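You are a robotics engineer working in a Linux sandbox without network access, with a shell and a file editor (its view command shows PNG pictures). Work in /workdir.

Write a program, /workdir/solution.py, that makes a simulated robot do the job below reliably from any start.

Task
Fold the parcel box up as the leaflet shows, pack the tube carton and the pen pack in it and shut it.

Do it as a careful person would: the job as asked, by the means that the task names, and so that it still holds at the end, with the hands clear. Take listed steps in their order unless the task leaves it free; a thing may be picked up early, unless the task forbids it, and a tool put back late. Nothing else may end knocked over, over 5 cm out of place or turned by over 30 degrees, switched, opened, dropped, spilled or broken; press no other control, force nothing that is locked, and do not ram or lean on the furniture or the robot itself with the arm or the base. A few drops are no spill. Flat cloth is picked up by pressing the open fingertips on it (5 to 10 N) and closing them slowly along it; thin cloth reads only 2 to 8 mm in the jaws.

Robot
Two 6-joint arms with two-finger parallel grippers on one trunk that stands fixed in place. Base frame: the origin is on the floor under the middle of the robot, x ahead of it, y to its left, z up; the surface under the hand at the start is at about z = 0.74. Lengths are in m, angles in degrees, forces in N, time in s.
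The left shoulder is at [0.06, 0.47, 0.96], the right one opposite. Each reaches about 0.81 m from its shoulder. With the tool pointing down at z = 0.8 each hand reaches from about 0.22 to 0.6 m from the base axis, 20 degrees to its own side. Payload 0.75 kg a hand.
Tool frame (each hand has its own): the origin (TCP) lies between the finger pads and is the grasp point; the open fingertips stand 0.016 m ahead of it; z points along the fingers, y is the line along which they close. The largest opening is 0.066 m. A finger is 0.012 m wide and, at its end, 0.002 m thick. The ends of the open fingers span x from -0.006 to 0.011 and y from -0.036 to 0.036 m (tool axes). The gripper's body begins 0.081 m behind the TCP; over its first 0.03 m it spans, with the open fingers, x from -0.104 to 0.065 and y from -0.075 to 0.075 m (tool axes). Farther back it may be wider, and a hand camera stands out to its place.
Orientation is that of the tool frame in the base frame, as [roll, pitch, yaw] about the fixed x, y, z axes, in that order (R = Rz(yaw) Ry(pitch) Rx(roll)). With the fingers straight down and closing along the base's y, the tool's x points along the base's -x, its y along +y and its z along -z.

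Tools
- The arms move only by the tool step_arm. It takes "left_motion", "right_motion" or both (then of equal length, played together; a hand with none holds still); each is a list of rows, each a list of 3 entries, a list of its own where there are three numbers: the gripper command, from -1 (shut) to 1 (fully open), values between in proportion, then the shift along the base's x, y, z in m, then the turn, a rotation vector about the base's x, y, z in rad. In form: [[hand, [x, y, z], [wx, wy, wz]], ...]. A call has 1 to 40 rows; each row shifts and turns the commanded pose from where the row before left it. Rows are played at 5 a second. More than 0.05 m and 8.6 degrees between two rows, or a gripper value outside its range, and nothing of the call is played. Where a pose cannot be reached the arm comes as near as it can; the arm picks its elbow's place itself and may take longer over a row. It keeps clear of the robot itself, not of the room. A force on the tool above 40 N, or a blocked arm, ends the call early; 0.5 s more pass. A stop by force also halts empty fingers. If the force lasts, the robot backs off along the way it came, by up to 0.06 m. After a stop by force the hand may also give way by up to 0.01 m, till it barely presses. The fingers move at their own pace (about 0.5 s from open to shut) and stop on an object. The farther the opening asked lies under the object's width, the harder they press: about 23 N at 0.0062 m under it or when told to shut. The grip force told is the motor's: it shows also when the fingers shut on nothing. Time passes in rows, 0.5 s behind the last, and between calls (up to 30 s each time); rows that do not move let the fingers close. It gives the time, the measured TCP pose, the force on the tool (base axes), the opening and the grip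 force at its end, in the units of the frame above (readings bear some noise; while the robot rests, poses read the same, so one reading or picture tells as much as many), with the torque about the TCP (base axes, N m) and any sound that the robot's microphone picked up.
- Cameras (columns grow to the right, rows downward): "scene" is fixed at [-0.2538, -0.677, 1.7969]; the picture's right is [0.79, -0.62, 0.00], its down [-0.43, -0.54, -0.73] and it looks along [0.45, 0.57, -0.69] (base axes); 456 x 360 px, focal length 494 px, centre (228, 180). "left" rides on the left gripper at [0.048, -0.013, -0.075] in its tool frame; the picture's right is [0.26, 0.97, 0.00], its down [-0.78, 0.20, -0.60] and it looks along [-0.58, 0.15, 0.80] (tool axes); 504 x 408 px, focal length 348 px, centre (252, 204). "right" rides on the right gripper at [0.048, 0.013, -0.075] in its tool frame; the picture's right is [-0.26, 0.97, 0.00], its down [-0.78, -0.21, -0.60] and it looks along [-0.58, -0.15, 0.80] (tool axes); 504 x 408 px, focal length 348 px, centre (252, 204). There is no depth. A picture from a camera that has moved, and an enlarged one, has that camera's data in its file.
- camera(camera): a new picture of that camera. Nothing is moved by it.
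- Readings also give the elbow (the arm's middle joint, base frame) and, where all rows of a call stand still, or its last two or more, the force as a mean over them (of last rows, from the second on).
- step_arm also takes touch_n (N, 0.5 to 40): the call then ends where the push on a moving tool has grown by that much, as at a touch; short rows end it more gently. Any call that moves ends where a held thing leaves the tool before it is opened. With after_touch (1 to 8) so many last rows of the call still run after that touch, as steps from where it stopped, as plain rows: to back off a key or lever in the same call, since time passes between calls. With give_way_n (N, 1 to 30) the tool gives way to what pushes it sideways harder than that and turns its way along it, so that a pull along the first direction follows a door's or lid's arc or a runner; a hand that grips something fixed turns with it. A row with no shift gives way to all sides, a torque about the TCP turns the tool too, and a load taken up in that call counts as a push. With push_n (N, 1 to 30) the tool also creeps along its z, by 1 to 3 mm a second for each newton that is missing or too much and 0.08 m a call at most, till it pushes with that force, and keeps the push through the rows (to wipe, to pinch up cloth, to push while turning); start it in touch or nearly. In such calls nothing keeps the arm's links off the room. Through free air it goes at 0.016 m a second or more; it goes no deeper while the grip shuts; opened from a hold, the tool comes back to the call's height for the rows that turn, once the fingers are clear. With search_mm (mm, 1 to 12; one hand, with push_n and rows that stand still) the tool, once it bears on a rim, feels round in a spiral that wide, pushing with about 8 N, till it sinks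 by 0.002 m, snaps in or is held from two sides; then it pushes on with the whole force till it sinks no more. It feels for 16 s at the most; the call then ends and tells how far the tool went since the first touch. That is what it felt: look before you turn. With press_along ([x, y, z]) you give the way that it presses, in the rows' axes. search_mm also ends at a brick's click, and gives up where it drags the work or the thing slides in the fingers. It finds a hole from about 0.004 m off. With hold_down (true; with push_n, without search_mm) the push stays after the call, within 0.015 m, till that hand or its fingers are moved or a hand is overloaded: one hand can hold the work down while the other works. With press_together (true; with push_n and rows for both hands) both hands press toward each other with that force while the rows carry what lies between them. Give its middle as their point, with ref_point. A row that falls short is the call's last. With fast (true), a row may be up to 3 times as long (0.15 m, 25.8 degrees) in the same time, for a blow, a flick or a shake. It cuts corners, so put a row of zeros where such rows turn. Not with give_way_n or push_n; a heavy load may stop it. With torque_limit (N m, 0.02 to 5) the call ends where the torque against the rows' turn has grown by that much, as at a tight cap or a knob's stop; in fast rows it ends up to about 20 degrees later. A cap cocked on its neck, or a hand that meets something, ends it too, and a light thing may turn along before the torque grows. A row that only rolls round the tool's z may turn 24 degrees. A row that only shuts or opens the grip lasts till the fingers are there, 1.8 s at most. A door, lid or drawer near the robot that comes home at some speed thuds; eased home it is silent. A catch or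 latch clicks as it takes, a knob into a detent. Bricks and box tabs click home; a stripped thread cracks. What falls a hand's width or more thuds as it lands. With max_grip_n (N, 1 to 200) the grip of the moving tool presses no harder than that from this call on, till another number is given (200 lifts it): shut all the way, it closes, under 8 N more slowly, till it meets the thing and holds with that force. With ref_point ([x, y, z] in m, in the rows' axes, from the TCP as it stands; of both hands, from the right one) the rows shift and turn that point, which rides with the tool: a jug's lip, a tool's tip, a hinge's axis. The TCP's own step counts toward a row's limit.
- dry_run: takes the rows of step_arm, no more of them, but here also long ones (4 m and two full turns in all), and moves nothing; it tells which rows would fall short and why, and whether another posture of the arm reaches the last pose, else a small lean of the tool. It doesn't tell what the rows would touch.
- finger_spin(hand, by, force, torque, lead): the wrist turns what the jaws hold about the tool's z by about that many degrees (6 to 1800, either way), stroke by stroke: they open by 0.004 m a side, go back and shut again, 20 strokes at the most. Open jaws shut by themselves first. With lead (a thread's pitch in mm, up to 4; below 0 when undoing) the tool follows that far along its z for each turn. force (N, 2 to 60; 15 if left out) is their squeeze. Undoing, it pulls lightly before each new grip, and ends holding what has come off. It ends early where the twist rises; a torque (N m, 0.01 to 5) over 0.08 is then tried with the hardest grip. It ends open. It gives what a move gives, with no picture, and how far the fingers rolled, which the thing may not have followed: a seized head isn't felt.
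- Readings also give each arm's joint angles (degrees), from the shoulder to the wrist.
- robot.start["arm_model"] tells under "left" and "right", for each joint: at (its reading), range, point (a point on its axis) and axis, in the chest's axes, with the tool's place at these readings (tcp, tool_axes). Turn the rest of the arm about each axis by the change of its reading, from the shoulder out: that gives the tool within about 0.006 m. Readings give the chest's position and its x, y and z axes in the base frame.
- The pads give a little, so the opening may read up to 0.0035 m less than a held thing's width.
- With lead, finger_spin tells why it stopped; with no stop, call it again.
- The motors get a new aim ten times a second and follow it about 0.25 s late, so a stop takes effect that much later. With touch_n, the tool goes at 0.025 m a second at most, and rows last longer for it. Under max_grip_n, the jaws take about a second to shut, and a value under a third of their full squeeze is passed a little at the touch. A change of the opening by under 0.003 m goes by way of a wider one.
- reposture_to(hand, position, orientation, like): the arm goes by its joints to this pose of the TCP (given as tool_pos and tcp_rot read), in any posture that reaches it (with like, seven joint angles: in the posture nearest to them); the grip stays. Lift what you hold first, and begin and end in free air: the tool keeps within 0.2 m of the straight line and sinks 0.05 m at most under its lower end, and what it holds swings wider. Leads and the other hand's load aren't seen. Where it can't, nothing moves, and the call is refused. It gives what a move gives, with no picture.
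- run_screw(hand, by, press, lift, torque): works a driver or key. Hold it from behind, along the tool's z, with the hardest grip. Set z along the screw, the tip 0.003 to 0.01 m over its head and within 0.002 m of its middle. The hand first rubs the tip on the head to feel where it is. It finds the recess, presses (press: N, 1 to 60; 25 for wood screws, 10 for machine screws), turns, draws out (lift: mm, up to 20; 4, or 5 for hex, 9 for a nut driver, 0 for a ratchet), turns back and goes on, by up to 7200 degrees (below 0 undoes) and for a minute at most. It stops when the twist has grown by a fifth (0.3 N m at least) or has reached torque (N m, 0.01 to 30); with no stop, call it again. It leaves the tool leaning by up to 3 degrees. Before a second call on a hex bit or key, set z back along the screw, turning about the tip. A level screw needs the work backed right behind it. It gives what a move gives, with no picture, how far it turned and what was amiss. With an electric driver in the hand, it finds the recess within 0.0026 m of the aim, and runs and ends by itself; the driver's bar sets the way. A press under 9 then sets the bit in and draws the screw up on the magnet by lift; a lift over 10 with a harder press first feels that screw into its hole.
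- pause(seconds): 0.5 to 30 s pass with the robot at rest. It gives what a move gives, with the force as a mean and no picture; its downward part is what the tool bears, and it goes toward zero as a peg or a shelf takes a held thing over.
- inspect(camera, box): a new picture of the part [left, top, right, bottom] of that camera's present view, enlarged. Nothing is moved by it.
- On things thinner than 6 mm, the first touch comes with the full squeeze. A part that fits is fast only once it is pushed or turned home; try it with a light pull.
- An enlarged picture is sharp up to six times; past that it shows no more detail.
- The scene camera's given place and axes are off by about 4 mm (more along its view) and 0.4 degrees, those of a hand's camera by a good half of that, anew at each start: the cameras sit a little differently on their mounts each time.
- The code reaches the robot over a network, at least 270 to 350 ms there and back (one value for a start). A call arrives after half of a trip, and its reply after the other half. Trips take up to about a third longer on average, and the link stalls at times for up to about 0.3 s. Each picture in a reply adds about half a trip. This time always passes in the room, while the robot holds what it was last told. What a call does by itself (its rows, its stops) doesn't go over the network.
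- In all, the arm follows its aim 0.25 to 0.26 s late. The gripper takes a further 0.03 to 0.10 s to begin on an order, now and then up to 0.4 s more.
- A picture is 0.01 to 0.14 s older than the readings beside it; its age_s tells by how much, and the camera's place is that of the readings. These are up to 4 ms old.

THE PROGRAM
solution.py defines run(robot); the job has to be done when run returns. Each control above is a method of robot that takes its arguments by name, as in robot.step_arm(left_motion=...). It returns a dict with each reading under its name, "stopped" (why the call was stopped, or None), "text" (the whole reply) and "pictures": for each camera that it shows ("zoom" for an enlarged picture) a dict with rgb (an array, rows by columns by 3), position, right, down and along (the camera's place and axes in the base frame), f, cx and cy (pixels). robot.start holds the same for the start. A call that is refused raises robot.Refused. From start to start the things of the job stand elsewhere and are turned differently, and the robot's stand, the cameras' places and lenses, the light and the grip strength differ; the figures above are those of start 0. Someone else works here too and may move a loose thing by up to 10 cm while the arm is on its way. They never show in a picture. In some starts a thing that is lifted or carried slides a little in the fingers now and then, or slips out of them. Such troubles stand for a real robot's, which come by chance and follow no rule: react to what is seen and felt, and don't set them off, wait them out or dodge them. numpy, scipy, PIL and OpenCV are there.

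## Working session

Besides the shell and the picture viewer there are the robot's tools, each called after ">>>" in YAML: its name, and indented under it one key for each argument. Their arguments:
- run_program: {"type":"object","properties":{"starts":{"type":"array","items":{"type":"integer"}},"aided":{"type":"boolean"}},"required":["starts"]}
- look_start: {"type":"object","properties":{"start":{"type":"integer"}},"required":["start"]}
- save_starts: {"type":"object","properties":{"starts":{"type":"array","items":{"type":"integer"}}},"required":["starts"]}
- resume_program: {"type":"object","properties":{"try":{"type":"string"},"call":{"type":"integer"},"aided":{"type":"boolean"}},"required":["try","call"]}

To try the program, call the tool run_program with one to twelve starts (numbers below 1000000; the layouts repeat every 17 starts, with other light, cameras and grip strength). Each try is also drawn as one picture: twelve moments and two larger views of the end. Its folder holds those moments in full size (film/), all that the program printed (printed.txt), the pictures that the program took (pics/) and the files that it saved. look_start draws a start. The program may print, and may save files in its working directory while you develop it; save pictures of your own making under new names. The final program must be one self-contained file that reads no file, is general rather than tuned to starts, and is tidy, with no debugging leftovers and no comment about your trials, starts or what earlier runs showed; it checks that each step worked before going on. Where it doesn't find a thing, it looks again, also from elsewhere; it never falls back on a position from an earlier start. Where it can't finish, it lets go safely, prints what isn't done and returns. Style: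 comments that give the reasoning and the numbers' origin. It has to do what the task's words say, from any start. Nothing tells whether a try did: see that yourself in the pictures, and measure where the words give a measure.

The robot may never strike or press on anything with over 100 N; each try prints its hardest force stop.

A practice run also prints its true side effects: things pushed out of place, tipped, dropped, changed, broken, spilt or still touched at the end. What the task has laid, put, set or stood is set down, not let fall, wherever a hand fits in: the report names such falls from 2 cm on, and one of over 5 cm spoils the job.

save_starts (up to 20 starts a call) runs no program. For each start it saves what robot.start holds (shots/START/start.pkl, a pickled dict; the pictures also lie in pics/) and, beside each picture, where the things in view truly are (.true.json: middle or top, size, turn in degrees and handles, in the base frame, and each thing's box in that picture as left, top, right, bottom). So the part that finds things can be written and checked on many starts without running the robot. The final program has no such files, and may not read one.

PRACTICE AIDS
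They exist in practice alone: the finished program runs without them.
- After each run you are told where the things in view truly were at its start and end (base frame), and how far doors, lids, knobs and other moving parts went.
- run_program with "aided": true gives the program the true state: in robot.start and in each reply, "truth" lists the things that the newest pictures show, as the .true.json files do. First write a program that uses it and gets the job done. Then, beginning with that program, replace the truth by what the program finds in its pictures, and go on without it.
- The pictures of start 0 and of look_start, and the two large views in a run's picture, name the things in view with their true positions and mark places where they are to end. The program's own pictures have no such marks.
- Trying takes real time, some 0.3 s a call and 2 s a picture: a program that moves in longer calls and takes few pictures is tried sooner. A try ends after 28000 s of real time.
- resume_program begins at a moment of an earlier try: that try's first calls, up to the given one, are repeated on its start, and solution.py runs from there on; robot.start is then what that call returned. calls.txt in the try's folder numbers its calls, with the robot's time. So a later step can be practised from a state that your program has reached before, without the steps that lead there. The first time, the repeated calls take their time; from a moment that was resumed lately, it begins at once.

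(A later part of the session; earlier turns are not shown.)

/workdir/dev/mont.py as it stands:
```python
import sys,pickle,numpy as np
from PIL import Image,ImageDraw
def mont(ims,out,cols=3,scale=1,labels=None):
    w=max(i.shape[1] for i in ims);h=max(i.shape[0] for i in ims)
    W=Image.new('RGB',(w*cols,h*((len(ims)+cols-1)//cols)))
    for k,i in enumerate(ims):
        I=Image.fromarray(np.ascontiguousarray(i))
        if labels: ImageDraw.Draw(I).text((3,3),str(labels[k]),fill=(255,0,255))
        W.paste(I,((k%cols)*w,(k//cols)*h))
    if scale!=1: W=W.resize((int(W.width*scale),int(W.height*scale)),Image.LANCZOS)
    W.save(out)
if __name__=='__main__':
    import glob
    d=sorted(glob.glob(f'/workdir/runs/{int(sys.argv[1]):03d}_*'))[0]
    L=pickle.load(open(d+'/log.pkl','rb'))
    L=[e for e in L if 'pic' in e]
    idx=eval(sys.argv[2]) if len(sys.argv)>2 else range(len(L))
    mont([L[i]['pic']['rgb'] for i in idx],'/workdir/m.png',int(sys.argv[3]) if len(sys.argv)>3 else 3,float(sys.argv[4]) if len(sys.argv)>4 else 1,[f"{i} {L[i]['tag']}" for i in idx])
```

```bash
cd /workdir; sed -n 255,290p src/fold.py; cat dev/t.py; cat dev/ed.py; cat dev/k1.py; cat dev/k5.py
```

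```text
    def lock_front(self):
        """Roll the front wall over the ears between two fingers, and push its tabs into their slots."""
        box, rig = self.box, self.rig
        arm, holder = self.hand(1), self.hand(-1)
        out = box.along(0, 1, 0)

        def hooked(front, roll, radius=28):
            """Where the inner fingertip meets the inner wall, and the way that it pushes. Roll is top plus inner."""
            box.angle["front"], box.angle["top"] = front, min(roll - 5, 95)
            inner = roll - box.angle["top"]
            return box.arc("inner", inner, radius, 0), box.normal("inner", inner)

        def claw(front, roll, lean, radius, squeeze=0.0):
            """The inner finger on the inner wall, the outer one behind the front wall."""
            (point, down), across = hooked(front, roll, radius), box.along(0, cos(lean), -sin(lean))
            normal = box.normal("front", front)
            width = ((box.arc("front", front, 0, 0) - point) @ normal) / (across @ normal)
            push = np.interp(roll, [52, 100], [0, 6]) * down + np.interp(roll, [52, 100, 180], [4, 1, 8]) * normal
            # Jaws that opened again on the way up would let the inner finger slide off the wall's end.
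            return Way(point + width * across, box.hand(0, lean), 0.04 if lean > 30 else width - squeeze, push, finger=out)

        self.hold(holder, 0, -15)
        if box.angle["front"] < 12:
            self.lift_hook()
            rig.move({arm: Way(box.at(0, 185, 75))}, 0.01)
        else:
            rig.travel({arm: Way(box.at(0, 185, 75), box.hand(0, 20), 0.032)}, 0.1, within=0.003)
        # A wall that has been rolled before stands higher: the same path then meets it later.
        box.angle["front"] = 18
        rig.move({arm: [Way(box.at(0, 175, 60), box.hand(0, 55), 0.05, finger=-out),
                        Way(box.arc("top", HOOK, 36, 0, 14), finger=-out)]}, 0.01)
        rig.settle(arm)
        rig.move({arm: [Way(point, finger=-out, push=force * down)
                        for front, roll, force in ((20, 58, 0), (32, 78, 4), (45, 100, 7))
                        for point, down in [hooked(front, roll)]]}, 0.004)
"""offline reach/clearance of the whole flow: python3 t.py '[(x,y,heading,edge,dx,dy,dh)]' [v]"""
import sys; sys.path.insert(0,'/workdir/dev')
from off import *
import pickle
G=load(['core','box','sight','calib','fold','job']); G['print']=lambda *a:None
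st=pickle.load(open('/workdir/shots/1/start.pkl','rb'))
Job=G['Job']; mode=sys.argv[2] if len(sys.argv)>2 else ''
for x,y,h,edge,dx,dy,dh in eval(sys.argv[1]):
    def Mk(rig,box): j=Job(rig); j.box=box; return j
    G['Mk']=Mk; J=make(G,x,y,np.float64(h),cls='Mk',verbose='q' not in mode); rig=J.rig; J.eyes.edge=edge; show=J.tell; J.tell=lambda tag,*a:print(J.stage,tag) if 'TROUBLE' in tag else show('     '+tag[:10]) if 't' in mode else None
    for n,a in rig.arms.items():
        r=G['Arm'](n,st); a.camera_p,a.camera_R=r.camera_p,r.camera_R
    rig.reply={'text':''}; J.eyes.views=lambda *a:[]
    def look(least=None,chains=None):
        show(J.stage[:10]+' '+','.join(least or {})[:9])
        vp=J.viewpoints(); next(vp)
        if '2' in mode: next(vp)
        if 'v' in mode: show('   look')
        return True
    J.look=look
    def bring(x,y,old=J.bring):
        goal=np.array([x+dx,(y+dy)*J.box.flip,(np.pi/2+dh)*J.box.flip])
        if np.abs(J.box.place-goal).max()>1e-6:
            with J.attempt(): (J.slide if J.box.angle['front']>80 else J.drag)(goal)
            J.box.place=goal; look()
    J.bring=bring
    for p,c,yw in zip(J.packs,((.35,.33),(.44,-.35)),(-1.1,.8)):
        p.centre=np.array(c); p.yaw=yw; p.score=1; p.find=lambda *a,**k:True
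    J.spotted=lambda *a:None
    J.eyes.start_up=lambda:(J.box,[])
    def pick(pack,old=J.pick):
        mv=rig.move
        def m(plans,*a):
            mv(plans,*a)
            for arm in plans:
                if arm.opening==0: arm.width=pack.size[1]
        rig.move=m; arm=old(pack); rig.move=mv; J.held=pack; return arm
    J.pick=pick
    seat=J.seat_tabs
    def seat_tabs(f): seat(f); rig.clicks+=2
    J.seat_tabs=seat_tabs
    print(x,y,h,edge,dx,dy,dh)
    for name,step in J.steps():
        J.stage=name
        try: step()
        except G['Trouble'] as e: print('TROUBLE',name,e)
    J.park(); show('park')
def sub(f,a,b,n=1):
    f='/workdir/'+f; s=open(f).read(); assert a in s,(f,a); open(f,'w').write(s.replace(a,b) if n==0 else s.replace(a,b,n))
import sys,re
from rp import *
G=load(['core','box','sight','calib','fold','job','dev']); Box=G['Box']
np.set_printoptions(precision=1,suppress=True,linewidth=220)
run=int(sys.argv[1]); a,b=sys.argv[3],sys.argv[4]; keys=sys.argv[5].split(',')
for k in map(int,sys.argv[2].split(',')):
    L=getlog(run,k); N=open(f'/workdir/runs/{run:03d}_start{k}/notes.txt').read().splitlines()
    def num(tag,after=0):
        if tag.isdigit(): return int(tag)
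        return next(int(l.split()[0]) for l in N if l.split()[1:] and l.split()[0].isdigit() and ' '.join(l.split()[1:]).startswith(tag) and int(l.split()[0])>after)
    n0=num(a); n1=num(b,n0); print('####',k)
    rig=mkrig(G,k%17); box=None
    for e in L:
        if e['call']=='look':
            for n,c in e['cal'].items(): rig.arms[n].offsets,rig.arms[n].mount=c[:2]
            err=e['fit'][0]-e['true'][0]; continue
        if e['truth'] and any(t['name']=='parcel box' for t in e['truth']) or box: box=G['truth_box'](e,box)
        if n0<=e['n']<=n1 and e['call']=='step_arm':
            bb=box.copy(); bb.place=bb.place+[*err[:2],0]
            out=[]
            for n in (('left','right') if box.flip>0 else ('right','left')):
                arm=rig.arms[n]; arm.read(e['read']); z=-arm.R[:,2]@bb.axes
                out.append(f"{bb.local(arm.tip())} L{np.degrees(np.arctan2(z[1],z[2])):.0f} F{arm.force@bb.axes} w{arm.width*1e3:.1f} g{e['read'][n+'_gripper_force']:.0f}")
            S={v:k_ for k_,v in G['SH_'].items()}
            print(e['n'],' '.join(f"{s}{box.angle[S[s]]:.0f}" for s in keys),f"@{box.place[0]*1e3:.0f},{box.place[1]*1e3:.0f}",*out[:int(sys.argv[6]) if len(sys.argv)>6 else 1],'CLICK' if 'click' in e['text'] else '')
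import sys,re
from rp import *
G=load(['core','box','sight','calib','fold','job','dev']); Box=G['Box']
np.set_printoptions(precision=1,suppress=True,linewidth=220)
run,k,n0,n1=map(int,sys.argv[1:5]); keys=sys.argv[5].split(',')
L=getlog(run,k); rig=mkrig(G,k%17); box=None; lk=next(e for e in L if e['call']=='look')
for n,c in lk['cal'].items(): rig.arms[n].offsets,rig.arms[n].mount=c[:2]
S={v:k_ for k_,v in G['SH_'].items()}
for e in L:
    if e['call']=='look': continue
    if e['truth'] and any(t['name']=='parcel box' for t in e['truth']) or box: box=G['truth_box'](e,box)
    if n0<=e['n']<=n1 and e['call']=='step_arm':
        arm=rig.arms['left' if box.flip>0 else 'right']; arm.read(e['read']); z=-arm.R[:,2]@box.axes
        print(e['n'],' '.join(f"{s}{box.angle[S[s]]:.0f}" for s in keys),f"@{box.place[0]*1e3:.0f},{box.place[1]*1e3:.0f}",f"{box.local(arm.tip())} L{np.degrees(np.arctan2(z[1],z[2])):.0f} F{arm.force@box.axes} w{arm.width*1e3:.1f} g{e['read'][arm.name+'_gripper_force']:.0f}",'CLICK' if 'click' in e['text'] else '')
```

```bash
cd /workdir; cat src/sight.py src/calib.py
```

```text
# ---------------------------------------------------------------------------
# Seeing
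# ---------------------------------------------------------------------------

CARD_TINT = 0.22    # (red - blue) / (red + blue) of the card; the table has 0
CARD_HUE = 0.6      # (green - blue) / (red - blue) of the card; yellow has 0.8, red 0
TABLE_COLOUR, CARD_COLOUR = np.float32([0.9, 0.9, 0.9]), np.float32([0.82, 0.68, 0.49])


def sample(image, pixels):
    """The image's values at the pixels; nan outside it."""
    pixels = np.asarray(pixels, np.float32)
    values = cv2.remap(image, pixels.reshape(-1, pixels.shape[-2], 2), None, cv2.INTER_LINEAR, borderValue=math.nan)
    return values.reshape(pixels.shape[:-1] + image.shape[2:])


def camera_axes(picture):
    return Rotation.from_matrix(np.stack([picture[k] for k in ("right", "down", "along")], 1)).as_matrix()


def table_grey(views):
    """The table's colour in a camera's pictures: the commonest tint there that is nearly grey."""
    spots = grid(np.arange(0.3, 0.55, 0.005), np.arange(-0.5, 0.5, 0.005), [TABLE])
    rgb = np.vstack([sample(view.rgb * view.arm.grey * view.open[..., None], view.project(spots)) for view in views])
    rgb = rgb[rgb.min(1) > 0]
    tint = np.log(rgb[:, 0] / rgb[:, 2])
    counts, bounds = np.histogram(tint, 25, (-0.25, 0.25))
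    grey = np.median(rgb[np.abs(tint - bounds[counts.argmax()] - 0.01) < 0.03], 0)
    return grey / grey.mean()


def grid(xs, ys, zs):
    return np.stack(np.meshgrid(xs, ys, zs), -1).reshape(-1, 3)


class View:
    """A picture of a hand camera: where it was taken, what is card in it and what the hands hide."""

    def __init__(self, arm, picture, edge):
        self.arm, self.q, self.picture = arm, arm.q.copy(), picture
        self.read_p, self.read_R = np.array(picture["position"]), camera_axes(picture)
        self.f, self.centre = picture["f"], np.array([picture["cx"], picture["cy"]]) - 0.5
        self.develop(edge)

    def develop(self, edge):
        rgb = cv2.GaussianBlur((self.picture["rgb"] / self.arm.grey).astype(np.float32), (0, 0), 0.7)
        # The exposure changes; table and card are about equally light and fill most of a picture.
        self.rgb = rgb / np.float32(np.percentile(rgb.mean(2), 75))
        red, green, blue = cv2.split(self.rgb)
        self.light = (red + green + blue) / 3
        self.tint = (red - blue) / np.maximum(red + blue, 1.1) / CARD_TINT
        # The hands are black: under half as light as the table, and not tinted like shaded card.
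        dark = ((self.light < 0.5) & (self.tint < 0.35)).astype(np.uint8)
        hidden = cv2.dilate(cv2.morphologyEx(dark, cv2.MORPH_OPEN, np.ones((7, 7), np.uint8)), np.ones((7, 7), np.uint8))
        self.open = np.where(hidden, np.nan, 1).astype(np.float32)
        card = (np.abs(self.tint - 1.3) < 0.9) & (np.abs(green - blue - CARD_HUE * (red - blue)) < 0.17 * (red - blue))
        self.vote = np.where(hidden, 0, 2 * card - 1).astype(np.float32)    # card 1, hidden 0, anything else -1
        self.tint *= self.open
        # Cut edges are dark and standing panels shaded: that shows them against the card behind them.
        contrast = cv2.morphologyEx(self.light, cv2.MORPH_GRADIENT, np.ones((5, 5), np.uint8))
        self.contrast = np.clip(contrast / 0.3, 0, 1) * self.open
        # The floor may have the card's colour: beyond the table's edge, that counts for nothing.
        p, R = self.pose()
        rows, columns = np.indices(card.shape)
        rays = np.dstack([(np.dstack([columns, rows]) - self.centre) / self.f, np.ones(card.shape)]) @ R.T
        self.vote[card & ((edge - p[0]) * -rays[..., 2] > (p[2] - TABLE) * rays[..., 0])] = 0

    def pose(self, errors=None):
        """The camera's true position and axes, given the arm's six joint offsets and six mounting errors."""
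        errors = np.r_[self.arm.offsets, self.arm.mount] if errors is None else errors
        p0, R0 = forward(self.arm.name, self.q)
        p1, R1 = forward(self.arm.name, self.q + errors[:6])
        R = R1 @ R0.T @ self.read_R
        return p1 + R1 @ R0.T @ (self.read_p - p0) + R @ errors[6:9], R @ turn(errors[9:])

    def project(self, points, pose=None):
        p, R = pose or self.pose()
        ahead = (points - p) @ R
        return self.centre + self.f * ahead[..., :2] / np.maximum(ahead[..., 2:], 0.005)

    def outline(self, faces, pose):
        """Which pixels a body made of these polygons covers."""
        mask = np.zeros(self.light.shape, np.uint8)
        for face in faces:
            cv2.fillPoly(mask, [np.clip(self.project(face, pose) * 8, -4e4, 4e4).round().astype(np.int32)], 1, shift=3)
        return mask.astype(np.float32)


class Slab:
    """A flat prism: a panel of the box, or a pack. Lengths in mm."""

    def __init__(self, outline, heights, spacing=5.0):
        self.corners = np.array([np.c_[outline, np.zeros(len(outline)) + z] for z in heights])
        sides = np.roll(self.corners, -1, 1) - self.corners
        lengths = np.linalg.norm(sides[0], axis=1)
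        # Samples along the edges of both faces, each a pair of points 1 mm apart.
        self.edges = np.stack([self.corners[:, i, None] + sides[:, i, None] * ((k + 0.5) / count + np.c_[[0, 1]] / length)
                               for i, length in enumerate(lengths)
                               for count in [int(length / spacing + 0.2)] for k in range(count)], 1)
        self.cut = np.zeros(self.edges.shape[1], bool)

    def depth_of(self, points):
        """How far points lie inside the outline."""
        outline = self.corners[0, :, :2].astype(np.float32)
        return np.array([cv2.pointPolygonTest(outline, (float(u), float(v)), True) for u, v in points[:, :2]])


SLABS = {name: Slab(panel[3], (0, CARD)) for name, panel in PANELS.items()}
for _slab in SLABS.values():
    _slab.cut = np.all([other.depth_of(_slab.edges[0, :, 0]) < -0.3 for other in SLABS.values() if other is not _slab], 0)


class Body:
    """Slabs placed in the base frame, given as (slab, R, t): a slab's point X is at R X + t."""

    def __init__(self, parts):
        self.parts = parts
        # Indexed by the face (lower or upper), the sample, and its two points.
        self.edges = np.concatenate([slab.edges @ R.T + t for slab, R, t in parts], 1)
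        self.cut = np.concatenate([slab.cut for slab, _, _ in parts])

    @classmethod
    def of(cls, box, panels=PANELS):
        origin, axes = box.at(0, 0, 0), box.axes / 1000
        return cls([(SLABS[name], axes @ R, origin + axes @ t) for name in panels for R, t in [box.frame(name)]])

    def faces(self):
        for slab, R, t in self.parts:
            low, high = slab.corners @ R.T + t
            yield from [low, high] + [np.array([low[i - 1], low[i], high[i], high[i - 1]]) for i in range(len(low))]


def find_edges(view, pose, body, feature, reach):
    """Match the samples on a body's outline to where `feature` falls from 1 to 0 in the picture.

    Gives the samples' indices, their outward normals in the picture and where
    along these the edge lies (nan where none was found), in pixels.
    """
    pixels = view.project(body.edges, pose)
    at, way = pixels[:, :, 0], pixels[:, :, 1] - pixels[:, :, 0]
    normal = way[..., ::-1] * [1, -1] / (np.linalg.norm(way, axis=-1, keepdims=True) + 1e-9)
    mask = view.outline(body.faces(), pose)
    left, right = sample(mask, at + 1.5 * normal), sample(mask, at - 1.5 * normal)
    normal *= np.sign(right - left)[..., None]
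    clear = np.isfinite(sample(feature, at + 3 * normal) + sample(feature, at - 3 * normal))
    outer = (np.abs(left - right) > 0.9) & clear & (sample(mask, at + 5 * normal) == 0)
    index = np.flatnonzero(outer.any(0))
    face = outer[:, index].argmax(0)
    normal = normal[face, index]
    # Where a dark cut edge is in sight, the card's colour ends halfway across it.
    lower, upper = body.edges[:, index, 0]
    which = np.array([face, np.where(body.cut[index], ((pose[0] - upper) * (upper - lower)).sum(1) > 0, face)]), index
    if not len(index):
        return which, normal, np.zeros(0)
    at = at[which].mean(0)
    steps = np.arange(-reach - 2, reach + 2.1, 0.5)
    line = at[:, None] + normal[:, None] * steps[:, None]
    values = np.clip(sample(feature, line), -0.2, 1.2)
    fall = np.nan_to_num(values[:, :-6] - values[:, 6:])
    best = (np.minimum(fall, 0.6) + 0.2 * fall) * np.exp(-0.7 * (steps[3:-3] / reach) ** 2)
    rows, best = np.arange(len(index))[:, None], best.argmax(1)[:, None]
    near = np.clip(best + np.arange(-4, 5), 0, fall.shape[1] - 1)
    weights = np.maximum(fall[rows, near], 0) ** 3 + 1e-9
    found = (weights * steps[3:-3][near]).sum(1) / weights.sum(1)
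    return which, normal, np.where(fall[rows, best][:, 0] > 0.35, (at * normal).sum(1) + found, np.nan)


class Fit:
    """Moves a model till its outline lies on the edges in the pictures.

    `model(x)` gives a Body and the camera pose for each view; x starts at zero
    and is held there by its standard deviations `spread`.
    """

    def __init__(self, views, features, model, spread, reaches=(24, 24, 16, 10, 6, 4, 3)):
        self.x, prior = np.zeros(len(spread)), np.diag(1 / np.square(spread))
        for reach in reaches:
            body, poses = model(self.x)
            matches = [find_edges(view, pose, body, feature, reach) for view, pose, feature in zip(views, poses, features)]

            def misses(x):
                body, poses = model(x)
                points = body.edges[:, :, 0]
                return np.concatenate([(view.project(points[which].mean(0), pose) * normal).sum(1) - found
                                       for view, pose, (which, normal, found) in zip(views, poses, matches)])

            miss, start = misses(self.x), self.x
            slope = np.stack([misses(self.x + step) - miss for step in np.diag(spread) * 1e-3], 1) / spread * 1e3
            slope, first, scale = slope[~np.isnan(miss)], miss[~np.isnan(miss)], max(reach / 4, 0.8)
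            for _ in range(8):
                left = first + slope @ (self.x - start)
                # Neighbouring samples err alike, so each counts as a ninth.
                weight = 1 / (1 + (left / scale) ** 2) ** 2 / (3 * scale) ** 2
                self.information = slope.T @ (slope * weight[:, None])
                self.x = self.x - np.linalg.solve(self.information + prior, slope.T @ (weight * left) + prior @ self.x)
        self.doubt = np.sqrt(np.diag(np.linalg.inv(self.information + prior)))
        self.matched = int((np.abs(left) < 1.5).sum())
        self.share = self.matched / max(len(miss), 1)


def search(views, box, places):
    """Of the given (x, y, heading), those where the box covers card and has bare table round it, best first."""
    body, origin, axes = Body.of(box), box.at(0, 0, 0), box.axes
    spots = grid(np.arange(-120, 121, 24), np.arange(-300, 181, 24), [CARD / 2])
    inside = (np.vstack([spots[slab.depth_of(spots) > 0] @ R.T + t for slab, R, t in body.parts]) - origin) @ axes
    shadow = np.zeros((200, 200), np.uint8)       # the footprint, at 5 mm a pixel
    for face in body.faces():
        cv2.fillPoly(shadow, [(((face - origin) @ axes)[:, :2] * 200 + 100).astype(np.int32)], 1)
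    rim = max(cv2.findContours(cv2.dilate(shadow, np.ones((7, 7), np.uint8)), cv2.RETR_EXTERNAL, cv2.CHAIN_APPROX_NONE)[0], key=len)[::4, 0]
    points = np.vstack([inside, np.c_[(rim - 100) / 200, np.zeros(len(rim))]]).astype(np.float32)
    weights = np.r_[np.full(len(inside), 1 / len(inside)), np.full(len(rim), -1 / len(rim))]
    maps = [cv2.blur(view.vote, (9, 9)) for view in views]
    scores = np.zeros(len(places))
    for heading in np.unique(places[:, 2]):
        rows = places[:, 2] == heading
        there = (points @ Box(0, 0, heading).axes.T)[None] + np.c_[places[rows, :2], np.full(rows.sum(), TABLE)][:, None]
        for view, image in zip(views, maps):
            scores[rows] += np.nan_to_num(sample(image, view.project(there))) @ weights
    return places[np.argsort(-scores)]


def from_above(view, xs, ys, height):
    """The picture laid on a level plane `height` above the table: rows along x, columns along y."""
    spots = np.stack(np.meshgrid(xs, ys, [TABLE + height], indexing="ij"), -1)[:, :, 0]
    pixels = view.project(spots)
    return sample(view.rgb, pixels), sample(view.open, pixels)


def lines_across(views, xs, ys):
    """For each x, how strongly the colour changes there all along y: high at the table's edge."""
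    changes = []
    for view in views:
        rgb = from_above(view, xs, ys, 0)[0]
        changes.append(np.abs(np.roll(rgb, 2, 0) - np.roll(rgb, -2, 0)).sum(2))
    changes = np.hstack(changes)
    changes[[0, 1, -2, -1]] = np.nan
    return np.array([np.median(row[np.isfinite(row)]) if np.isfinite(row).sum() > 40 else 0 for row in changes])


class Pack:
    """A thing to be packed: its size in mm, its print, and where it was seen last.

    The print is a list of rectangles (x0, x1, y0, y1) with their colour relative to the table's.
    """

    def __init__(self, name, size, colour, patches):
        self.name, self.size = name, np.array(size) / 1000
        self.patches = [((-size[0] / 2, size[0] / 2, -size[1] / 2, size[1] / 2), colour)] + patches
        self.centre, self.yaw = None, None

    def corners(self):
        return grid([-0.5, 0.5], [-0.5, 0.5], [0]) * self.size @ rot_z(self.yaw).T + np.r_[self.centre, TABLE]

    def painted(self, yaw, step, ground=TABLE_COLOUR):
        """The pack from above on a plain ground, at `step` metres a pixel, and a mask of it with 10 mm of the ground."""
        half = round((np.linalg.norm(self.size[:2]) / 2 + 0.01) / step)
        across = np.arange(-half, half + 1) * step * 1000
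        x = across[:, None] * math.cos(yaw) + across * math.sin(yaw)
        y = across * math.cos(yaw) - across[:, None] * math.sin(yaw)
        image = np.full(x.shape + (3,), ground, np.float32)
        for (x0, x1, y0, y1), colour in self.patches:
            depth = np.minimum(np.minimum(x - x0, x1 - x), np.minimum(y - y0, y1 - y))
            image += np.clip(depth / max(step * 1000, 1.5) + 0.5, 0, 1)[..., None] * (colour - image)
        return image, np.float32((np.abs(x) < 500 * self.size[0] + 10) & (np.abs(y) < 500 * self.size[1] + 10))

    def match(self, views, centre, reach, yaws, step, in_box):
        """The best match of the print within `reach` (x, y) of `centre`: its score up to 1, place and yaw."""
        floor, ground = (CARD / 1000, CARD_COLOUR) if in_box else (0, TABLE_COLOUR)
        rim = len(self.painted(0, step)[0]) // 2
        xs, ys = (middle + step * np.arange(-n - rim, n + rim + 1) for middle, n in zip(centre, (np.array(reach) / step).astype(int)))
        layers = [from_above(view, xs, ys, floor + self.size[2]) for view in views]
        seen = sum(np.nan_to_num(clear) for _, clear in layers)
        image = (sum(np.nan_to_num(rgb * clear[..., None]) for rgb, clear in layers) + 0.01 * ground) / (seen[..., None] + 0.01)
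        # Shadows and glare change the lightness, so the hues count twice as much.
        weigh = np.float32(np.eye(3) - 1 / 6)
        # A faint grain keeps blank parts from matching anything.
        image = np.float32(image @ weigh + 0.02 * (np.indices(seen.shape).sum(0) % 2)[..., None])
        best = (-1, centre, 0)
        for yaw in yaws:
            template, mask = self.painted(yaw, step, ground)
            scores = cv2.matchTemplate(image, template @ weigh, cv2.TM_CCOEFF_NORMED, mask=mask)
            i, j = np.unravel_index(scores.argmax(), scores.shape)
            best = max(best, (scores[i, j], np.array([xs[i + rim], ys[j + rim]]), yaw), key=lambda each: each[0])
        return best

    def find(self, views, centre, reach, in_box=False):
        """Look for the pack in the pictures, and note where it lies if it is there."""
        _, centre, yaw = self.match(views, centre, reach, np.radians(np.arange(0, 360, 8)), 0.003, in_box)
        self.score, centre, yaw = self.match(views, centre, (0.008, 0.008), yaw + np.radians(np.arange(-8, 9)), 0.0008, in_box)
        found = self.score > 0.46       # other things score up to 0.4, a pack under glare from 0.5 on
        if found:
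            self.centre, self.yaw = centre, yaw
        return found


def packs():
    """The tube carton and the pen pack, with their prints as the cameras show them."""
    yellow, red, blue = (1.3, 1.2, 0.2), (1.2, 0.3, 0.28), (0.3, 0.38, 1.05)
    return [Pack("tube carton", (85, 55, 19), (1.3, 1.3, 1.3),
                 [((-35.5, -13.5, -22, -8), yellow), ((-11, 11, -22, -8), red), ((13.5, 35.5, -22, -8), blue)]),
            Pack("pen pack", (142, 40, 18), red,
                 [((17, 64, 6.5, 13), (0.3, 0.25, 0.25)), ((17, 64, -3.2, 3.2), yellow), ((17, 64, -13, -6.5), (0.55, 0.6, 1.2)),
                  ((-62, -7, 0, 8), (1.25, 0.75, 0.7)), ((-62, 5, -12, -8), (1.22, 0.55, 0.5))])]

# The last 22 mm of a finger as the hand cameras show it: its outline in the tool's x and -z,
# and how far its inner and its outer face lie from the pad's plane there, in mm.
FINGER = Slab([(-1.55, -16), (8.15, -16), (14.15, 14), (-12.1, 14)], ([0, 0, 3, 3], [2.45, 2.45, 15.9, 15.9]), 0.7)
FINGER.edges = FINGER.edges[:, FINGER.edges[0, :, 0, 1] < 6]
FINGER.cut = FINGER.cut[:FINGER.edges.shape[1]]
OPEN_FINGERS = Body([(FINGER, np.array([[1, 0, 0], [0, 0, s], [0, -1, 0]]) / 1000, np.array([0, s * WIDEST / 2, 0])) for s in (1, -1)])
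OFFSET_SPREAD = np.radians([0.8, 0.5, 0.5, 1.5, 1.5, 3])     # how far the joints read wrong
SURE = 0.85         # the share of a model's outline that lies on edges when the model is right


class Eyes:
    """The hand cameras, and how the arms that carry them read wrong."""

    def __init__(self, rig):
        self.rig, self.sightings, self.mounts = rig, [], {}
        self.edge = 0.0     # x of the table's near edge

    def views(self, *arms):
        return [View(arm, self.rig.picture(arm.name), self.edge) for arm in arms or self.rig.arms.values()]

    def vantage(self, arm, aim, lean, camera, distance):
        """A waypoint from which the camera has `aim` in the free upper part of its picture.

        `lean` (degrees) and `camera` are given ahead and toward the arm's own side.
        """
        own = np.array([1, np.sign(SHOULDER[arm.name][1]), 1])
        R = tool_axes(-own * np.r_[np.tan(np.radians(lean)), 1], own * np.r_[camera, 0])
        ray = R @ arm.camera_R @ unit([0, -0.33, 1])
        return Way(arm.reachable(aim - ray * distance + R @ ([0, 0, TIP] - arm.camera_p), R), R, WIDEST)

    def check_mount(self, arm, views):
        """How the camera sits on its mount, from where the open fingers are in its pictures."""
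        views = [view for view in views if view.arm is arm]
        spread = np.array([0.0015, 0.0015, 0.0027] + [0.0026] * 3)

        def model(x):
            return OPEN_FINGERS, [(arm.camera_p + arm.camera_R @ x[:3], arm.camera_R @ turn(x[3:]))] * len(views)

        fit = Fit(views, [(0.9 - view.light) / 0.55 for view in views], model, spread, (20, 20, 14, 10, 5, 3))
        # The finger's shape is good to 0.3 mm, however many pictures show it.
        doubt = np.linalg.inv(fit.information + np.diag(spread ** -2)) + np.diag([0.0003 ** 2] * 3 + [0] * 3)
        self.mounts[arm] = fit.x, np.linalg.cholesky(np.linalg.inv(doubt)).T
        arm.mount = fit.x

    def sight(self, view, box, spread):
        """Where a camera stood relative to the flat blank, from the blank's outline in its picture."""
        (p, R), body = view.pose(), Body.of(box)
        fit = Fit([view], [view.tint], lambda x: (body, [(p + x[:3], turn(x[3:]) @ R)]),
                  np.repeat(spread, 3), (30, 30, 20, 20, 12, 8, 5, 3, 3))
        # The play in the joints leaves about 0.4 mm and 0.1 degrees that no offset explains.
        doubt = np.linalg.inv(fit.information + np.eye(6)) + np.diag(np.repeat([0.0004, 0.002], 3) ** 2)
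        fit.view, fit.box, fit.pose = view, box.copy(), (p + fit.x[:3], turn(fit.x[3:]) @ R)
        fit.weight = np.linalg.cholesky(np.linalg.inv(doubt)).T
        return fit

    def calibrate(self, box):
        """Solve for the arms' errors and the blank's place that explain all sightings best."""
        arms = list(self.rig.arms.values())

        def misses(x):
            out = [(x[24:] - box.place) / 0.1]
            for arm, errors in zip(arms, x[:24].reshape(2, 12)):
                mount, weight = self.mounts[arm]
                out += [errors[:6] / OFFSET_SPREAD, weight @ (errors[6:] - mount)]
            for fit in self.sightings:
                p, R = fit.view.pose(x[12 * arms.index(fit.view.arm):][:12])
                back = rot_z(fit.box.place[2] - x[26])
                p = back @ (p - np.r_[x[24:26], 0]) + np.r_[fit.box.place[:2], 0]
                out.append(fit.weight @ np.r_[p - fit.pose[0], turn_vector(back @ R @ fit.pose[1].T)])
            return np.concatenate(out)

        start = np.concatenate([np.r_[arm.offsets, arm.mount] for arm in arms] + [box.place])
        result = least_squares(misses, start, loss="soft_l1", f_scale=2, x_scale=0.01)
        for arm, errors in zip(arms, result.x[:24].reshape(2, 12)):
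            arm.correct(errors[:6], errors[6:])
        box.place = result.x[24:]
        return np.linalg.norm(result.fun[27:].reshape(-1, 6), axis=1)

    def find_blank(self, views):
        """The flat blank, from survey pictures. Its two ends are much alike, so both ways round are tried."""
        places = search(views, Box(0, 0, 1), grid(np.arange(0.2, 0.6, 0.02), np.arange(-0.36, 0.37, 0.02), np.radians(np.arange(-175, 180, 10))))
        tries = []
        for place in places[0], places[np.cos(places[:, 2] - places[0, 2]) < 0][0]:
            steps = np.linspace(-0.03, 0.03, 9)
            box = Box(*search(views, Box(*place), place + grid(steps, steps, 8 * steps))[0])
            fits = [fit for fit in (self.sight(view, box, (0.02, 0.06)) for view in views) if fit.matched > 40 and fit.share > 0.7]
            tries.append((sum(fit.matched for fit in fits), box, fits))
        _, box, self.sightings = max(tries, key=lambda each: each[0])
        return box

    def survey(self, x, y, *arms):
        """Pictures from high up of the table round (x, y) on the left and (x, -y) on the right."""
        arms = arms or self.rig.arms.values()
        self.rig.travel({arm: self.vantage(arm, np.array([x, math.copysign(y, SHOULDER[arm.name][1]), TABLE]), (15, 0), (-1, 0), 0.42)
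                         for arm in arms}, 0.2, within=1)
        return self.views(*arms)

    def find_edge(self, views):
        """The table's near edge: the farthest line that runs all across the pictures."""
        xs = np.arange(0.12, 0.36, 0.0025)
        strength = lines_across(views, xs, np.arange(-0.45, 0.45, 0.005))
        self.edge = xs[strength > 0.3].max(initial=0.17) - 0.005

    def overview(self):
        """Find the flat blank from high up. Gives it and the pictures."""
        views = []
        for x, ys in (0.3, (0.4, 0.16)), (0.4, (0.3, 0.14)):
            for y in ys:
                views += self.survey(x, y)
            for arm in self.rig.arms.values():
                arm.grey = table_grey([view for view in views if view.arm is arm])
            for view in views:
                view.develop(self.edge)
            self.find_edge(views)
            for view in views:
                view.develop(self.edge)
            box = self.find_blank(views)
            if self.sightings:
                return box, views
        raise Trouble("the flat blank is not in sight")

    def start_up(self):
        """Find the blank and calibrate both arms on it. Gives the blank and the survey's pictures."""
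        arms = self.rig.arms.values()
        for _ in range(3):
            box, views = self.overview()
            for arm in arms:
                self.check_mount(arm, views)
            misses = self.calibrate(box)
            # Leans and rolls like those of the work, so that each joint's offset shows.
            for lean, camera, distance, reach in (((20, 10), (-1, 0), 0.24, 190), ((0, 0), (0, 1), 0.2, 160), ((-20, 0), (0, 1), 0.2, 160),
                                                  ((0, 45), (0, 1), 0.33, 160), ((20, 30), (1, 1), 0.33, 160),
                                                  ((0, 45), (0, -1), 0.26, 160), ((0, 45), (-1, 0), 0.22, 200)):
                plans = {}
                for arm in arms:
                    aim = box.at(0, np.sign(SHOULDER[arm.name][1]) * box.flip * reach - 65, 0)
                    way = self.vantage(arm, aim, lean, camera, distance)
                    way.point[0] = np.clip(way.point[0], 0.27, 0.47)    # between the robot's platform and the leaflet
                    if inverse(arm.name, way.point - TIP * way.R[:, 2], way.R) is not None:
                        plans[arm] = way
                if plans:
                    self.rig.travel(plans, 0.1, within=1)
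                    # A camera may still be 7 degrees off in a new posture; mostly it is under 2.
                    fits = [max((self.sight(view, box, spread) for spread in ((0.008, 0.025), (0.02, 0.07))), key=lambda fit: fit.matched)
                            for view in self.views(*plans)]
                    self.sightings += [fit for fit in fits if fit.matched > 25 and fit.share > 0.7]
                    misses = self.calibrate(box)
            print("calibration", len(misses), np.round(misses, 1), [np.degrees(arm.offsets).round(1) for arm in arms])  # dev
            # Sightings that are missing or disagree mean that the blank was moved meanwhile.
            if len(misses) >= 13 and misses.max() < 4:
                return box, views
            for arm in arms:
                arm.correct(np.zeros(6), arm.mount)
        raise Trouble("the arms could not be calibrated on the blank")

    def fit_box(self, views, box, chains):
        """Fit the box's place and its angles to the pictures.

        `chains` are the panels, each group hinged one to the next, that have just been
        folded. A fold that failed is too far off for its edges to be matched, so these
        are first tried at all angles for where they cover the most card.
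        """
        poses, tints = [view.pose() for view in views], [view.tint for view in views]

        def refine(box, spreads):
            def moved(x):
                other = box.copy()
                other.place = box.place + x[:3]
                other.angle.update({name: box.angle[name] + change for name, change in zip(spreads, x[3:])})
                return other

            fit = Fit(views, tints, lambda x: (Body.of(moved(x)), poses), np.r_[0.008, 0.008, 0.04, list(spreads.values())])
            fit.box, fit.doubts = moved(fit.x), dict(zip(spreads, fit.doubt[3:]))
            return fit

        def score(box, panels):
            """How much card the box covers, and how well the cut edges of these panels show."""
            faces = list(Body.of(box).faces())
            total = sum((view.outline(faces, pose) * view.vote).sum() for view, pose in zip(views, poses))
            if panels:
                body = Body.of(box, panels)
                edges = body.edges[:, body.cut, 0].mean(0)
                total += 30 * sum(np.nansum(sample(contrast, view.project(edges, pose)))
                                  for view, pose, contrast in zip(views, poses, contrasts))
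            return total

        meant = refine(box, {}).box
        # The tabs' slots would pass for the edges of ears.
        slots = [np.array([meant.at(s * u, v, CARD) for u, v in ((27, 66), (74, 66), (74, 83), (27, 83))]) for s in (-1, 1)]
        contrasts = [view.contrast * (1 - view.outline(slots, pose)) for view, pose in zip(views, poses)]
        scanned, folded = meant.copy(), sum(chains, ())
        for chain in chains:
            def scan(steps, panels):
                def tried(angles):
                    scanned.angle.update(zip(chain, angles))
                    return score(scanned, panels)

                tried(max(itertools.product(*steps), key=tried))

            if len(chain) == 1:
                scan([np.arange(-20, 111, 4)], chain)
            else:
                # The first steps are too coarse for the cut edges to tell.
                coarse, fine = (15, np.arange(-16, 17, 4)) if len(chain) == 2 else (30, np.arange(-10, 11, 10))
                scan([np.arange(0, 91, coarse)] * len(chain), ())
                scan([scanned.angle[name] + fine for name in chain], chain)
        spreads = {name: 8 if name in folded else 3 for name, angle in box.angle.items() if abs(angle) > 1 or name in folded}
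        fits = [refine(start, spreads) for start in ([meant, scanned] if chains else [meant])]
        return max(fits, key=lambda fit: score(fit.box, folded) + 15 * fit.matched + 100 * (fit is fits[0]))

    def locate(self, views, box, chains, reach=0.13):
        """The best fit of the box to the pictures: where it was, or else anywhere within `reach` and 40 degrees."""
        fit = self.fit_box(views, box, chains)
        if fit.share < SURE:
            moved, steps = box.copy(), np.arange(-reach, reach + 0.001, 0.01)
            moved.place = search(views, box, box.place + grid(steps, steps, np.radians(np.arange(-40, 41, 5))))[0]
            fit = max(fit, self.fit_box(views, moved, chains), key=lambda fit: fit.matched)
        return fit
```

```bash
cd /workdir; cat runs/068_start26/notes.txt | head -60; cat dev/rp.py; cat dev/off.py; grep -h '^edge' runs/06[5-8]_start*/notes.txt; ls runs | tail -50
```

```text
calibration 17 [0.6 0.8 1.3 0.5 1.1 1.  1.6 0.8 1.8 1.5 1.1 0.6 2.  0.3 0.9 0.9 1.7] [array([ 0.6,  0. ,  0.1, -0.6,  1.7, -0.1]), array([ 0.2,  0.2, -0.8,  0.9,  1.5,  2.3])]
36 glance pen pack 0.86 [-0.8  0. ] true [0.544, -0.262, 0.749] -7.0 err [-0.2  3.2]
41 glance pen pack 0.75 [-0.2  0. ] true [0.544, -0.262, 0.749] -7.0 err [-0.4  3.2]
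45 picked pen pack  @0.454,0.127,80 r [ 153.  -365.6    3.7] F[ 0.3 -0.   5.3] w38.0
49 carried pen pack False  @0.454,0.127,80 r [  26.1 -519.9    4.5] F[-1.6 -0.2  2. ] w38.0
52 glance pen pack 0.88 [ 3.  -2.2] true [0.392, -0.393, 0.749] 0.0 err [0.9 2.5]
== 56 t=121 finding the things:  @0.454,0.127,80 moved [ 0.1  0.  -0. ] err [-3.4  2.7  0.6] sh 0.97 {}
edge 0.31750000000000017
59 on  @0.454,0.127,80 l [-3.6 36.4  1.7] F[ 2.1 -0.3 11.4] w0.0 r [   0. -211.    3.] F[-0.5 -1.  10.7] w0.0
== 64 t=143 raising the near side:  @0.454,0.067,86 moved [ 3.8 10.4 -3.6] err [-2.7  3.4  0.4] sh 1.00 {}
68 on  @0.454,0.067,86 l [-2.4 38.7  1.5] F[ 2.1 -2.  11.6] w0.1 r [  -0.1 -212.     3.7] F[ 0.4  1.3 11.1] w0.0
== 73 t=165 raising the near side:  @0.453,0.061,88 moved [ 2.5  4.8 -2.1] err [-3.   3.8 -0.1] sh 0.99 {}
81 prised NFE=53 @0.453,0.061,88 l [-115.    94.5   50.5] F[0.3 2.5 0.8] w45.0 r [-60.4 -21.9   1.8] F[-0.7 -8.8 21.1] w0.0
84 gripped NFE=89 @0.453,0.062,88 l [-112.9   81.8   41.7] F[-1.1 -0.6  1.1] w2.0
84 TROUBLE the left hand cannot reach [0.4 0.1 0.8] NFE=89 @0.453,0.062,88 l [-112.9   81.8   41.7] F[-1.1 -0.6  1.1] w2.0 r [-60.3 -22.2   2.1] F[-2.3 -3.6 23.1] w0.0
== 92 t=218 raising the near side: NFE=45 @0.452,0.062,88 moved [-0.6 -0.1  0.3] err [-2.6  2.7  0.1] sh 0.98 {'NS': -1}
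== 96 t=225 raising the near side: NFE=45 @0.452,0.062,88 moved [-0.5 -0.3  0.3] err [-2.5  2.5  0.1] sh 0.99 {'NS': 0}
102 gripped NFE=90 @0.452,0.062,88 l [-111.    79.6   41.5] F[-2.2  0.9  4.2] w1.9
102 TROUBLE the left hand cannot reach [0.4 0.1 0.8] NFE=90 @0.452,0.062,88 l [-111.    79.6   41.5] F[-2.2  0.9  4.2] w1.9 r [-57.7 -24.2   1.9] F[-4.6 -5.3 24.7] w0.0
== 110 t=261 raising the near side: NFE=48 @0.453,0.061,88 moved [0.4 0.  0.2] err [-3.1  3.5  0.3] sh 0.99 {'NS': 0}
== 114 t=269 raising the near side: NFE=48 @0.453,0.061,88 moved [ 0.5 -0.3  0.2] err [-3.   3.2  0.4] sh 0.98 {'NS': 1}
120 gripped NFE=89 @0.453,0.062,88 l [-112.    80.3   42. ] F[-0.9 -0.2  0.2] w1.6
120 TROUBLE the left hand cannot reach [0.4 0.1 0.8] NFE=89 @0.453,0.062,88 l [-112.    80.3   42. ] F[-0.9 -0.2  0.2] w1.6 r [-59.1 -23.5   2.2] F[-3.7 -7.  24.6] w0.1
== 128 t=305 raising the near side: NFE=49 @0.453,0.061,88 moved [ 0.3 -0.  -0.1] err [-2.7  3.2  0.3] sh 1.00 {'NS': 1}
== 132 t=312 raising the near side: NFE=49 @0.453,0.061,88 moved [ 0.3 -0.1 -0.1] err [-2.7  3.1  0.3] sh 0.99 {'NS': 1}
Traceback (most recent call last):
  File "solution.py", line 1893, in run
    J.stage=name; step()
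                  ~~~~^^
  File "solution.py", line 1807, in <lambda>
    ("raising the near side", lambda: self.raise_side(-1)),
                                      ~~~~~~~~~~~~~~~^^^^
  File "solution.py", line 1765, in raise_side
    self.fold(place, lambda: self.fold_side(s), {side: 77}, [(side, front_ear), (front_ear,), (back_ear,)])
    ~~~~~~~~~^^^^^^^^^^^^^^^^^^^^^^^^^^^^^^^^^^^^^^^^^^^^^^^^^^^^^^^^^^^^^^^^^^^^^^^^^^^^^^^^^^^^^^^^^^^^^^
  File "solution.py", line 1629, in fold
    raise Trouble(", ".join(f"the {name} is at {self.box.angle[name]:.0f} degrees" for name in least))
<run_path>.Trouble: the near side is at 1 degrees

END NFE=49 @0.453,0.061,88
"""replay helpers: load src files and a run's log"""
import sys,pickle,glob,numpy as np,time
sys.path.insert(0,'/workdir/dev')
from mont import mont
def load(files,G=None):
    G={} if G is None else G
    exec(compile(''.join(open(f'/workdir/src/{f}.py').read() for f in files),'src','exec'),G); return G
def getlog(run,k): return pickle.load(open(glob.glob(f'/workdir/runs/{run:03d}_start{k}')[0]+'/log.pkl','rb'))
class Rb: pass
def mkrig(G,k,start=None):
    rb=Rb(); rb.start=start or pickle.load(open(f'/workdir/shots/{k}/start.pkl','rb')); return G['Rig'](rb)
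def view_of(G,rig,e):
    a=rig.arms[e['cam']]; a.read(e['read']); v=G['View'](a,e['pic'],getattr(rig,'edge',0)); v.pic=e['pic']; v.e=e; return v
def known(L):
    K={}
    for e in L:
        for t in e['truth'] or []: K[t['name']]=t
    return K
def overlay(G,v,body,pose=None,feature=None,im=None,reach=4):
    import cv2
    pose=pose or v.pose(); im=v.pic['rgb'].copy() if im is None else im
    w,n,f=G['find_edges'](v,pose,body,v.tint if feature is None else feature,reach)
    q=v.project(body.edges[:,:,0][w].mean(0),pose); m=(q*n).sum(1)-f
    for p,d in zip(q,m): cv2.circle(im,(int(round(p[0])),int(round(p[1]))),1,(0,200,0) if abs(d)<1.5 else (255,0,255),-1)
    return im
def calibrated(G,k,run=63):
    L=getlog(run,k); rig=mkrig(G,k); C,pl=pickle.load(open('/workdir/cal63.pkl','rb'))[k]
    for n,a in rig.arms.items(): a.offsets,a.mount,a.grey=C[n]
    return L,rig,[view_of(G,rig,e) for e in L if 'pic' in e],pl
"""offline reach / clearance check: python3 dev/off.py x y headingdeg 'code using J' files..."""
import sys,numpy as np
from scipy.spatial import cKDTree
def load(files):
    G={}; exec(''.join(open(f'/workdir/src/{f}.py').read() for f in files),G); return G
def boxpts(x0,x1,y0,y1,b0,b1,d=7):
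    g=lambda a,b:np.linspace(a,b,max(2,int((b-a)/d)+1))
    P=np.stack(np.meshgrid(g(x0,x1),g(y0,y1),g(b0,b1),indexing='ij'),-1).reshape(-1,3)
    return P[(P==[x0,y0,b0]).any(1)|(P==[x1,y1,b1]).any(1)]
FIN=np.array([(x*min(5+b*.305,27),y,b) for b in np.arange(0,93,4.) for x in(-1,-.5,0,.5,1) for y in(max(0,(b-8)*.11),min(2+b*.445,26))])
def body(name):
    c=-13 if name=='left' else 13
    return np.vstack([boxpts(-37,20,-77,77,92,120),boxpts(43,66,c-20,c+20,87,110),boxpts(-110,-60,-22,22,115,160),boxpts(-60,43,-22,22,120,150),boxpts(-30,30,-30,30,150,230)])
BODY={n:body(n) for n in('left','right')}
def cloud(arm):
    w=max(arm.opening,0)*500; F=np.vstack([FIN+[0,w,0],(FIN+[0,w,0])*[1,-1,1]]); P=np.vstack([F,BODY[arm.name]])
    return arm.aim_p+((P*[1,1,-1]+[0,0,16])/1e3)@arm.aim_R.T,P[:,2]
def make(G,x,y,h,angles=None,verbose=True,cls='Folder'):
    import cv2
    from scipy.spatial.transform import Rotation
    start={}
    for n in('left','right'):
        p=G['PARK'][n];R=G['DOWN'];q=G['inverse'](n,p,R); q=q*[-1,1,1,-1,1,-1] if n=='left' else q
        start.update({n+'_tool_pos':p,n+'_tcp_rot':Rotation.from_matrix(R).as_euler('xyz',degrees=True),n+'_joint angles':np.degrees(np.insert(q,2,0)),n+'_ft_force':[0,0,0],n+'_grip_width':.066})
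    class Rb: pass
    rb=Rb();rb.start=start; rig=G['Rig'](rb); box=G['Box'](x,y,np.radians(h)); box.angle.update(angles or {})
    J=G[cls](rig,box); S=dict(gap=999,low=999,t=0,pan={},reach=0,qm=999); J.S=S
    def panels():
        out={}
        for n,(_,_,_,o) in G['PANELS'].items():
            R,t=box.frame(n); out[n]=(R,t,np.array(o,np.float32))
        return out
    def move(plans,step=0.03,**kw):
        tr={}
        for arm,ways in plans.items():
            tr[arm]=[]; old=arm.row
            def row(p,R,o,f,arm=arm,old=old): r=old(p,R,o,f); tr[arm].append((p,R,o)); return r
            arm.row=row
            try: arm.rows([ways] if isinstance(ways,G['Way']) else ways,step)
            finally: del arm.row
        n=max(map(len,tr.values())); S['t']+=n*.2+.85*((n+39)//40)
        if verbose:
          PN=panels()
          for i in range(n):
            for arm in tr:
                arm.aim_p,arm.aim_R,arm.opening=tr[arm][min(i,len(tr[arm])-1)]
                q=G['inverse'](arm.name,arm.aim_p,arm.aim_R); S['qm']=min(S['qm'],np.degrees(np.minimum(q-G['JOINT_RANGE'][:,0],G['JOINT_RANGE'][:,1]-q).min()))
                S['q4']=min(S.get('q4',999),np.degrees(q[4]))
                S['reach']=max(S['reach'],np.linalg.norm(arm.aim_p-arm.aim_R[:,2]*G['WRIST_TO_TCP']-G['SHOULDER'][arm.name]))
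            C=[cloud(a) for a in rig.arms.values()]
            S['gap']=min(S['gap'],cKDTree(C[0][0]).query(C[1][0])[0].min()*1e3)
            for (P,b),nm in zip(C,'LR'):
                lowp=P[P[:,2]<.767]
                if len(lowp): S['ylo']=min(S.get('ylo',9),lowp[:,1].min()); S['yhi']=max(S.get('yhi',-9),lowp[:,1].max())
                S['low']=min(S['low'],(P[b>60,2].min()-.74)*1e3)
                L=box.local(P); S['plat']=min(S.get('plat',999),np.hypot(np.maximum(P[:,0]-.18,0),np.maximum(P[:,2]-.83,0)).min()*1e3)
                for k,(R,t,o) in PN.items():
                    if abs(R[2,2]-1)<1e-6 and abs(t[2])<1e-6: continue
                    X=(L-t)@R; lo,hi=o.min(0),o.max(0)
                    d=np.linalg.norm(np.c_[np.maximum(0,np.maximum(lo-X[:,:2],X[:,:2]-hi)),np.maximum(0,abs(X[:,2]-1.3)-1.3)],axis=1)
                    j=d.argmin()
                    if d[j]<6 and d[j]<=S['pan'].get(nm+' '+k,(99,))[0]: S['pan'][nm+' '+k]=(round(d[j]),int(b[j]))
        for arm in tr: arm.p,arm.R,arm.width=arm.aim_p,arm.aim_R,max(arm.opening,0.002) if arm.opening>0 or arm.width<.0351 or arm.width not in(.04,.055) else arm.width
    rig.move=move; rig.settle=rig.insist=lambda *a,**k:None; rig.pause=lambda t:S.update(t=S['t']+t)
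    def tell(tag,*a):
        if verbose and not tag.startswith('lift'):
            print(f"{tag:16s} t={S['t']:.0f} gap={S['gap']:.0f} low={S['low']:.0f} reach={S['reach']:.3f} qm={S['qm']:.0f} q4={S.pop('q4',999):.0f} plat={S.pop('plat',999):.0f} y={S.pop('ylo',0):.3f}..{S.pop('yhi',0):.3f}",S['pan']); S.update(gap=999,low=999,pan={},reach=0,qm=999)
    J.tell=tell; J.look=lambda *a,**k:None; J.snap=lambda *a,**k:None
    return J
edge 0.17500000000000004
edge 0.18000000000000005
edge 0.20250000000000007
edge 0.18750000000000006
edge 0.19250000000000006
edge 0.18500000000000005
edge 0.17500000000000004
edge 0.17500000000000004
edge 0.20250000000000007
edge 0.2375000000000001
edge 0.31250000000000017
edge 0.2475000000000001
edge 0.18500000000000005
edge 0.17750000000000005
edge 0.165
edge 0.19750000000000006
edge 0.31750000000000017
edge 0.165
edge 0.165
edge 0.2525000000000001
edge 0.17250000000000004
edge 0.18500000000000005
edge 0.16500000000000004
050_start1
051_start1
052_start1
053_start1
054_start1
055_start1
056_start1
057_start1
058_start1
059_start1
060_start1
061_start1
063_start1
063_start10
063_start13
063_start15
063_start16
063_start4
064_start1
064_start10
064_start13
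064_start15
064_start16
064_start4
065_start0
065_start10
065_start11
065_start12
065_start15
065_start2
065_start3
065_start4
065_start5
065_start7
065_start8
065_start9
066_start0
067_start11
068_start18
068_start19
068_start21
068_start23
068_start24
068_start26
068_start29
068_start3
068_start30
068_start31
068_start32
068_start33
```

View /workdir/shots/26/pics/000_scene.png

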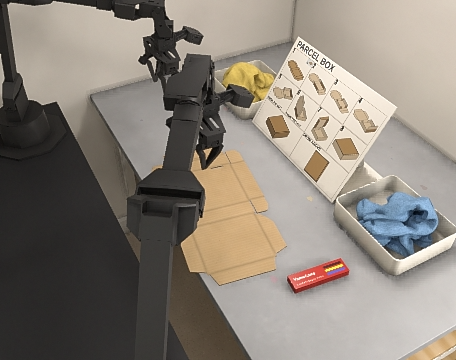

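```bash
cd /workdir/dev; time python3 t.py "[(.45,.12,80,.32,0,0,0),(.45,.12,80,.32,.008,.01,.08),(.45,.12,80,.32,.008,-.01,-.08),(.45,.12,80,.32,.008,.01,-.08),(.45,.12,80,.32,.008,-.01,.08)]" q 2>&1 | cut -c1-200
```

```text
0.45 0.12 80 0.32 0 0 0
raising the near side TROUBLE the left hand cannot reach [0.397 0.14  0.788]
0.45 0.12 80 0.32 0.008 0.01 0.08
raising the near side TROUBLE the right hand cannot reach [0.489 0.062 0.77 ]
turning in the back ears TROUBLE the right hand cannot reach [ 0.471 -0.013  0.78 ]
locking the front wall TROUBLE the right hand cannot reach [0.39 0.14 0.77]
TROUBLE packing the pen pack does not lie in the box
0.45 0.12 80 0.32 0.008 -0.01 -0.08
raising the near side TROUBLE the left hand cannot reach [0.407 0.134 0.79 ]
raising the far side TROUBLE the left hand cannot reach [0.519 0.1   0.768]
0.45 0.12 80 0.32 0.008 0.01 -0.08
raising the near side TROUBLE the left hand cannot reach [0.411 0.154 0.788]
raising the far side TROUBLE the left hand cannot reach [0.519 0.12  0.768]
turning in the back ears TROUBLE the right hand cannot reach [ 0.492 -0.031  0.791]
locking the front wall TROUBLE the right hand cannot reach [0.406 0.14  0.766]
TROUBLE packing the pen pack does not lie in the box
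0.45 0.12 80 0.32 0.008 -0.01 0.08
raising the near side TROUBLE the left hand cannot reach [0.399 0.125 0.788]
real	0m5.584s
user	0m5.507s
sys	0m0.124s
```

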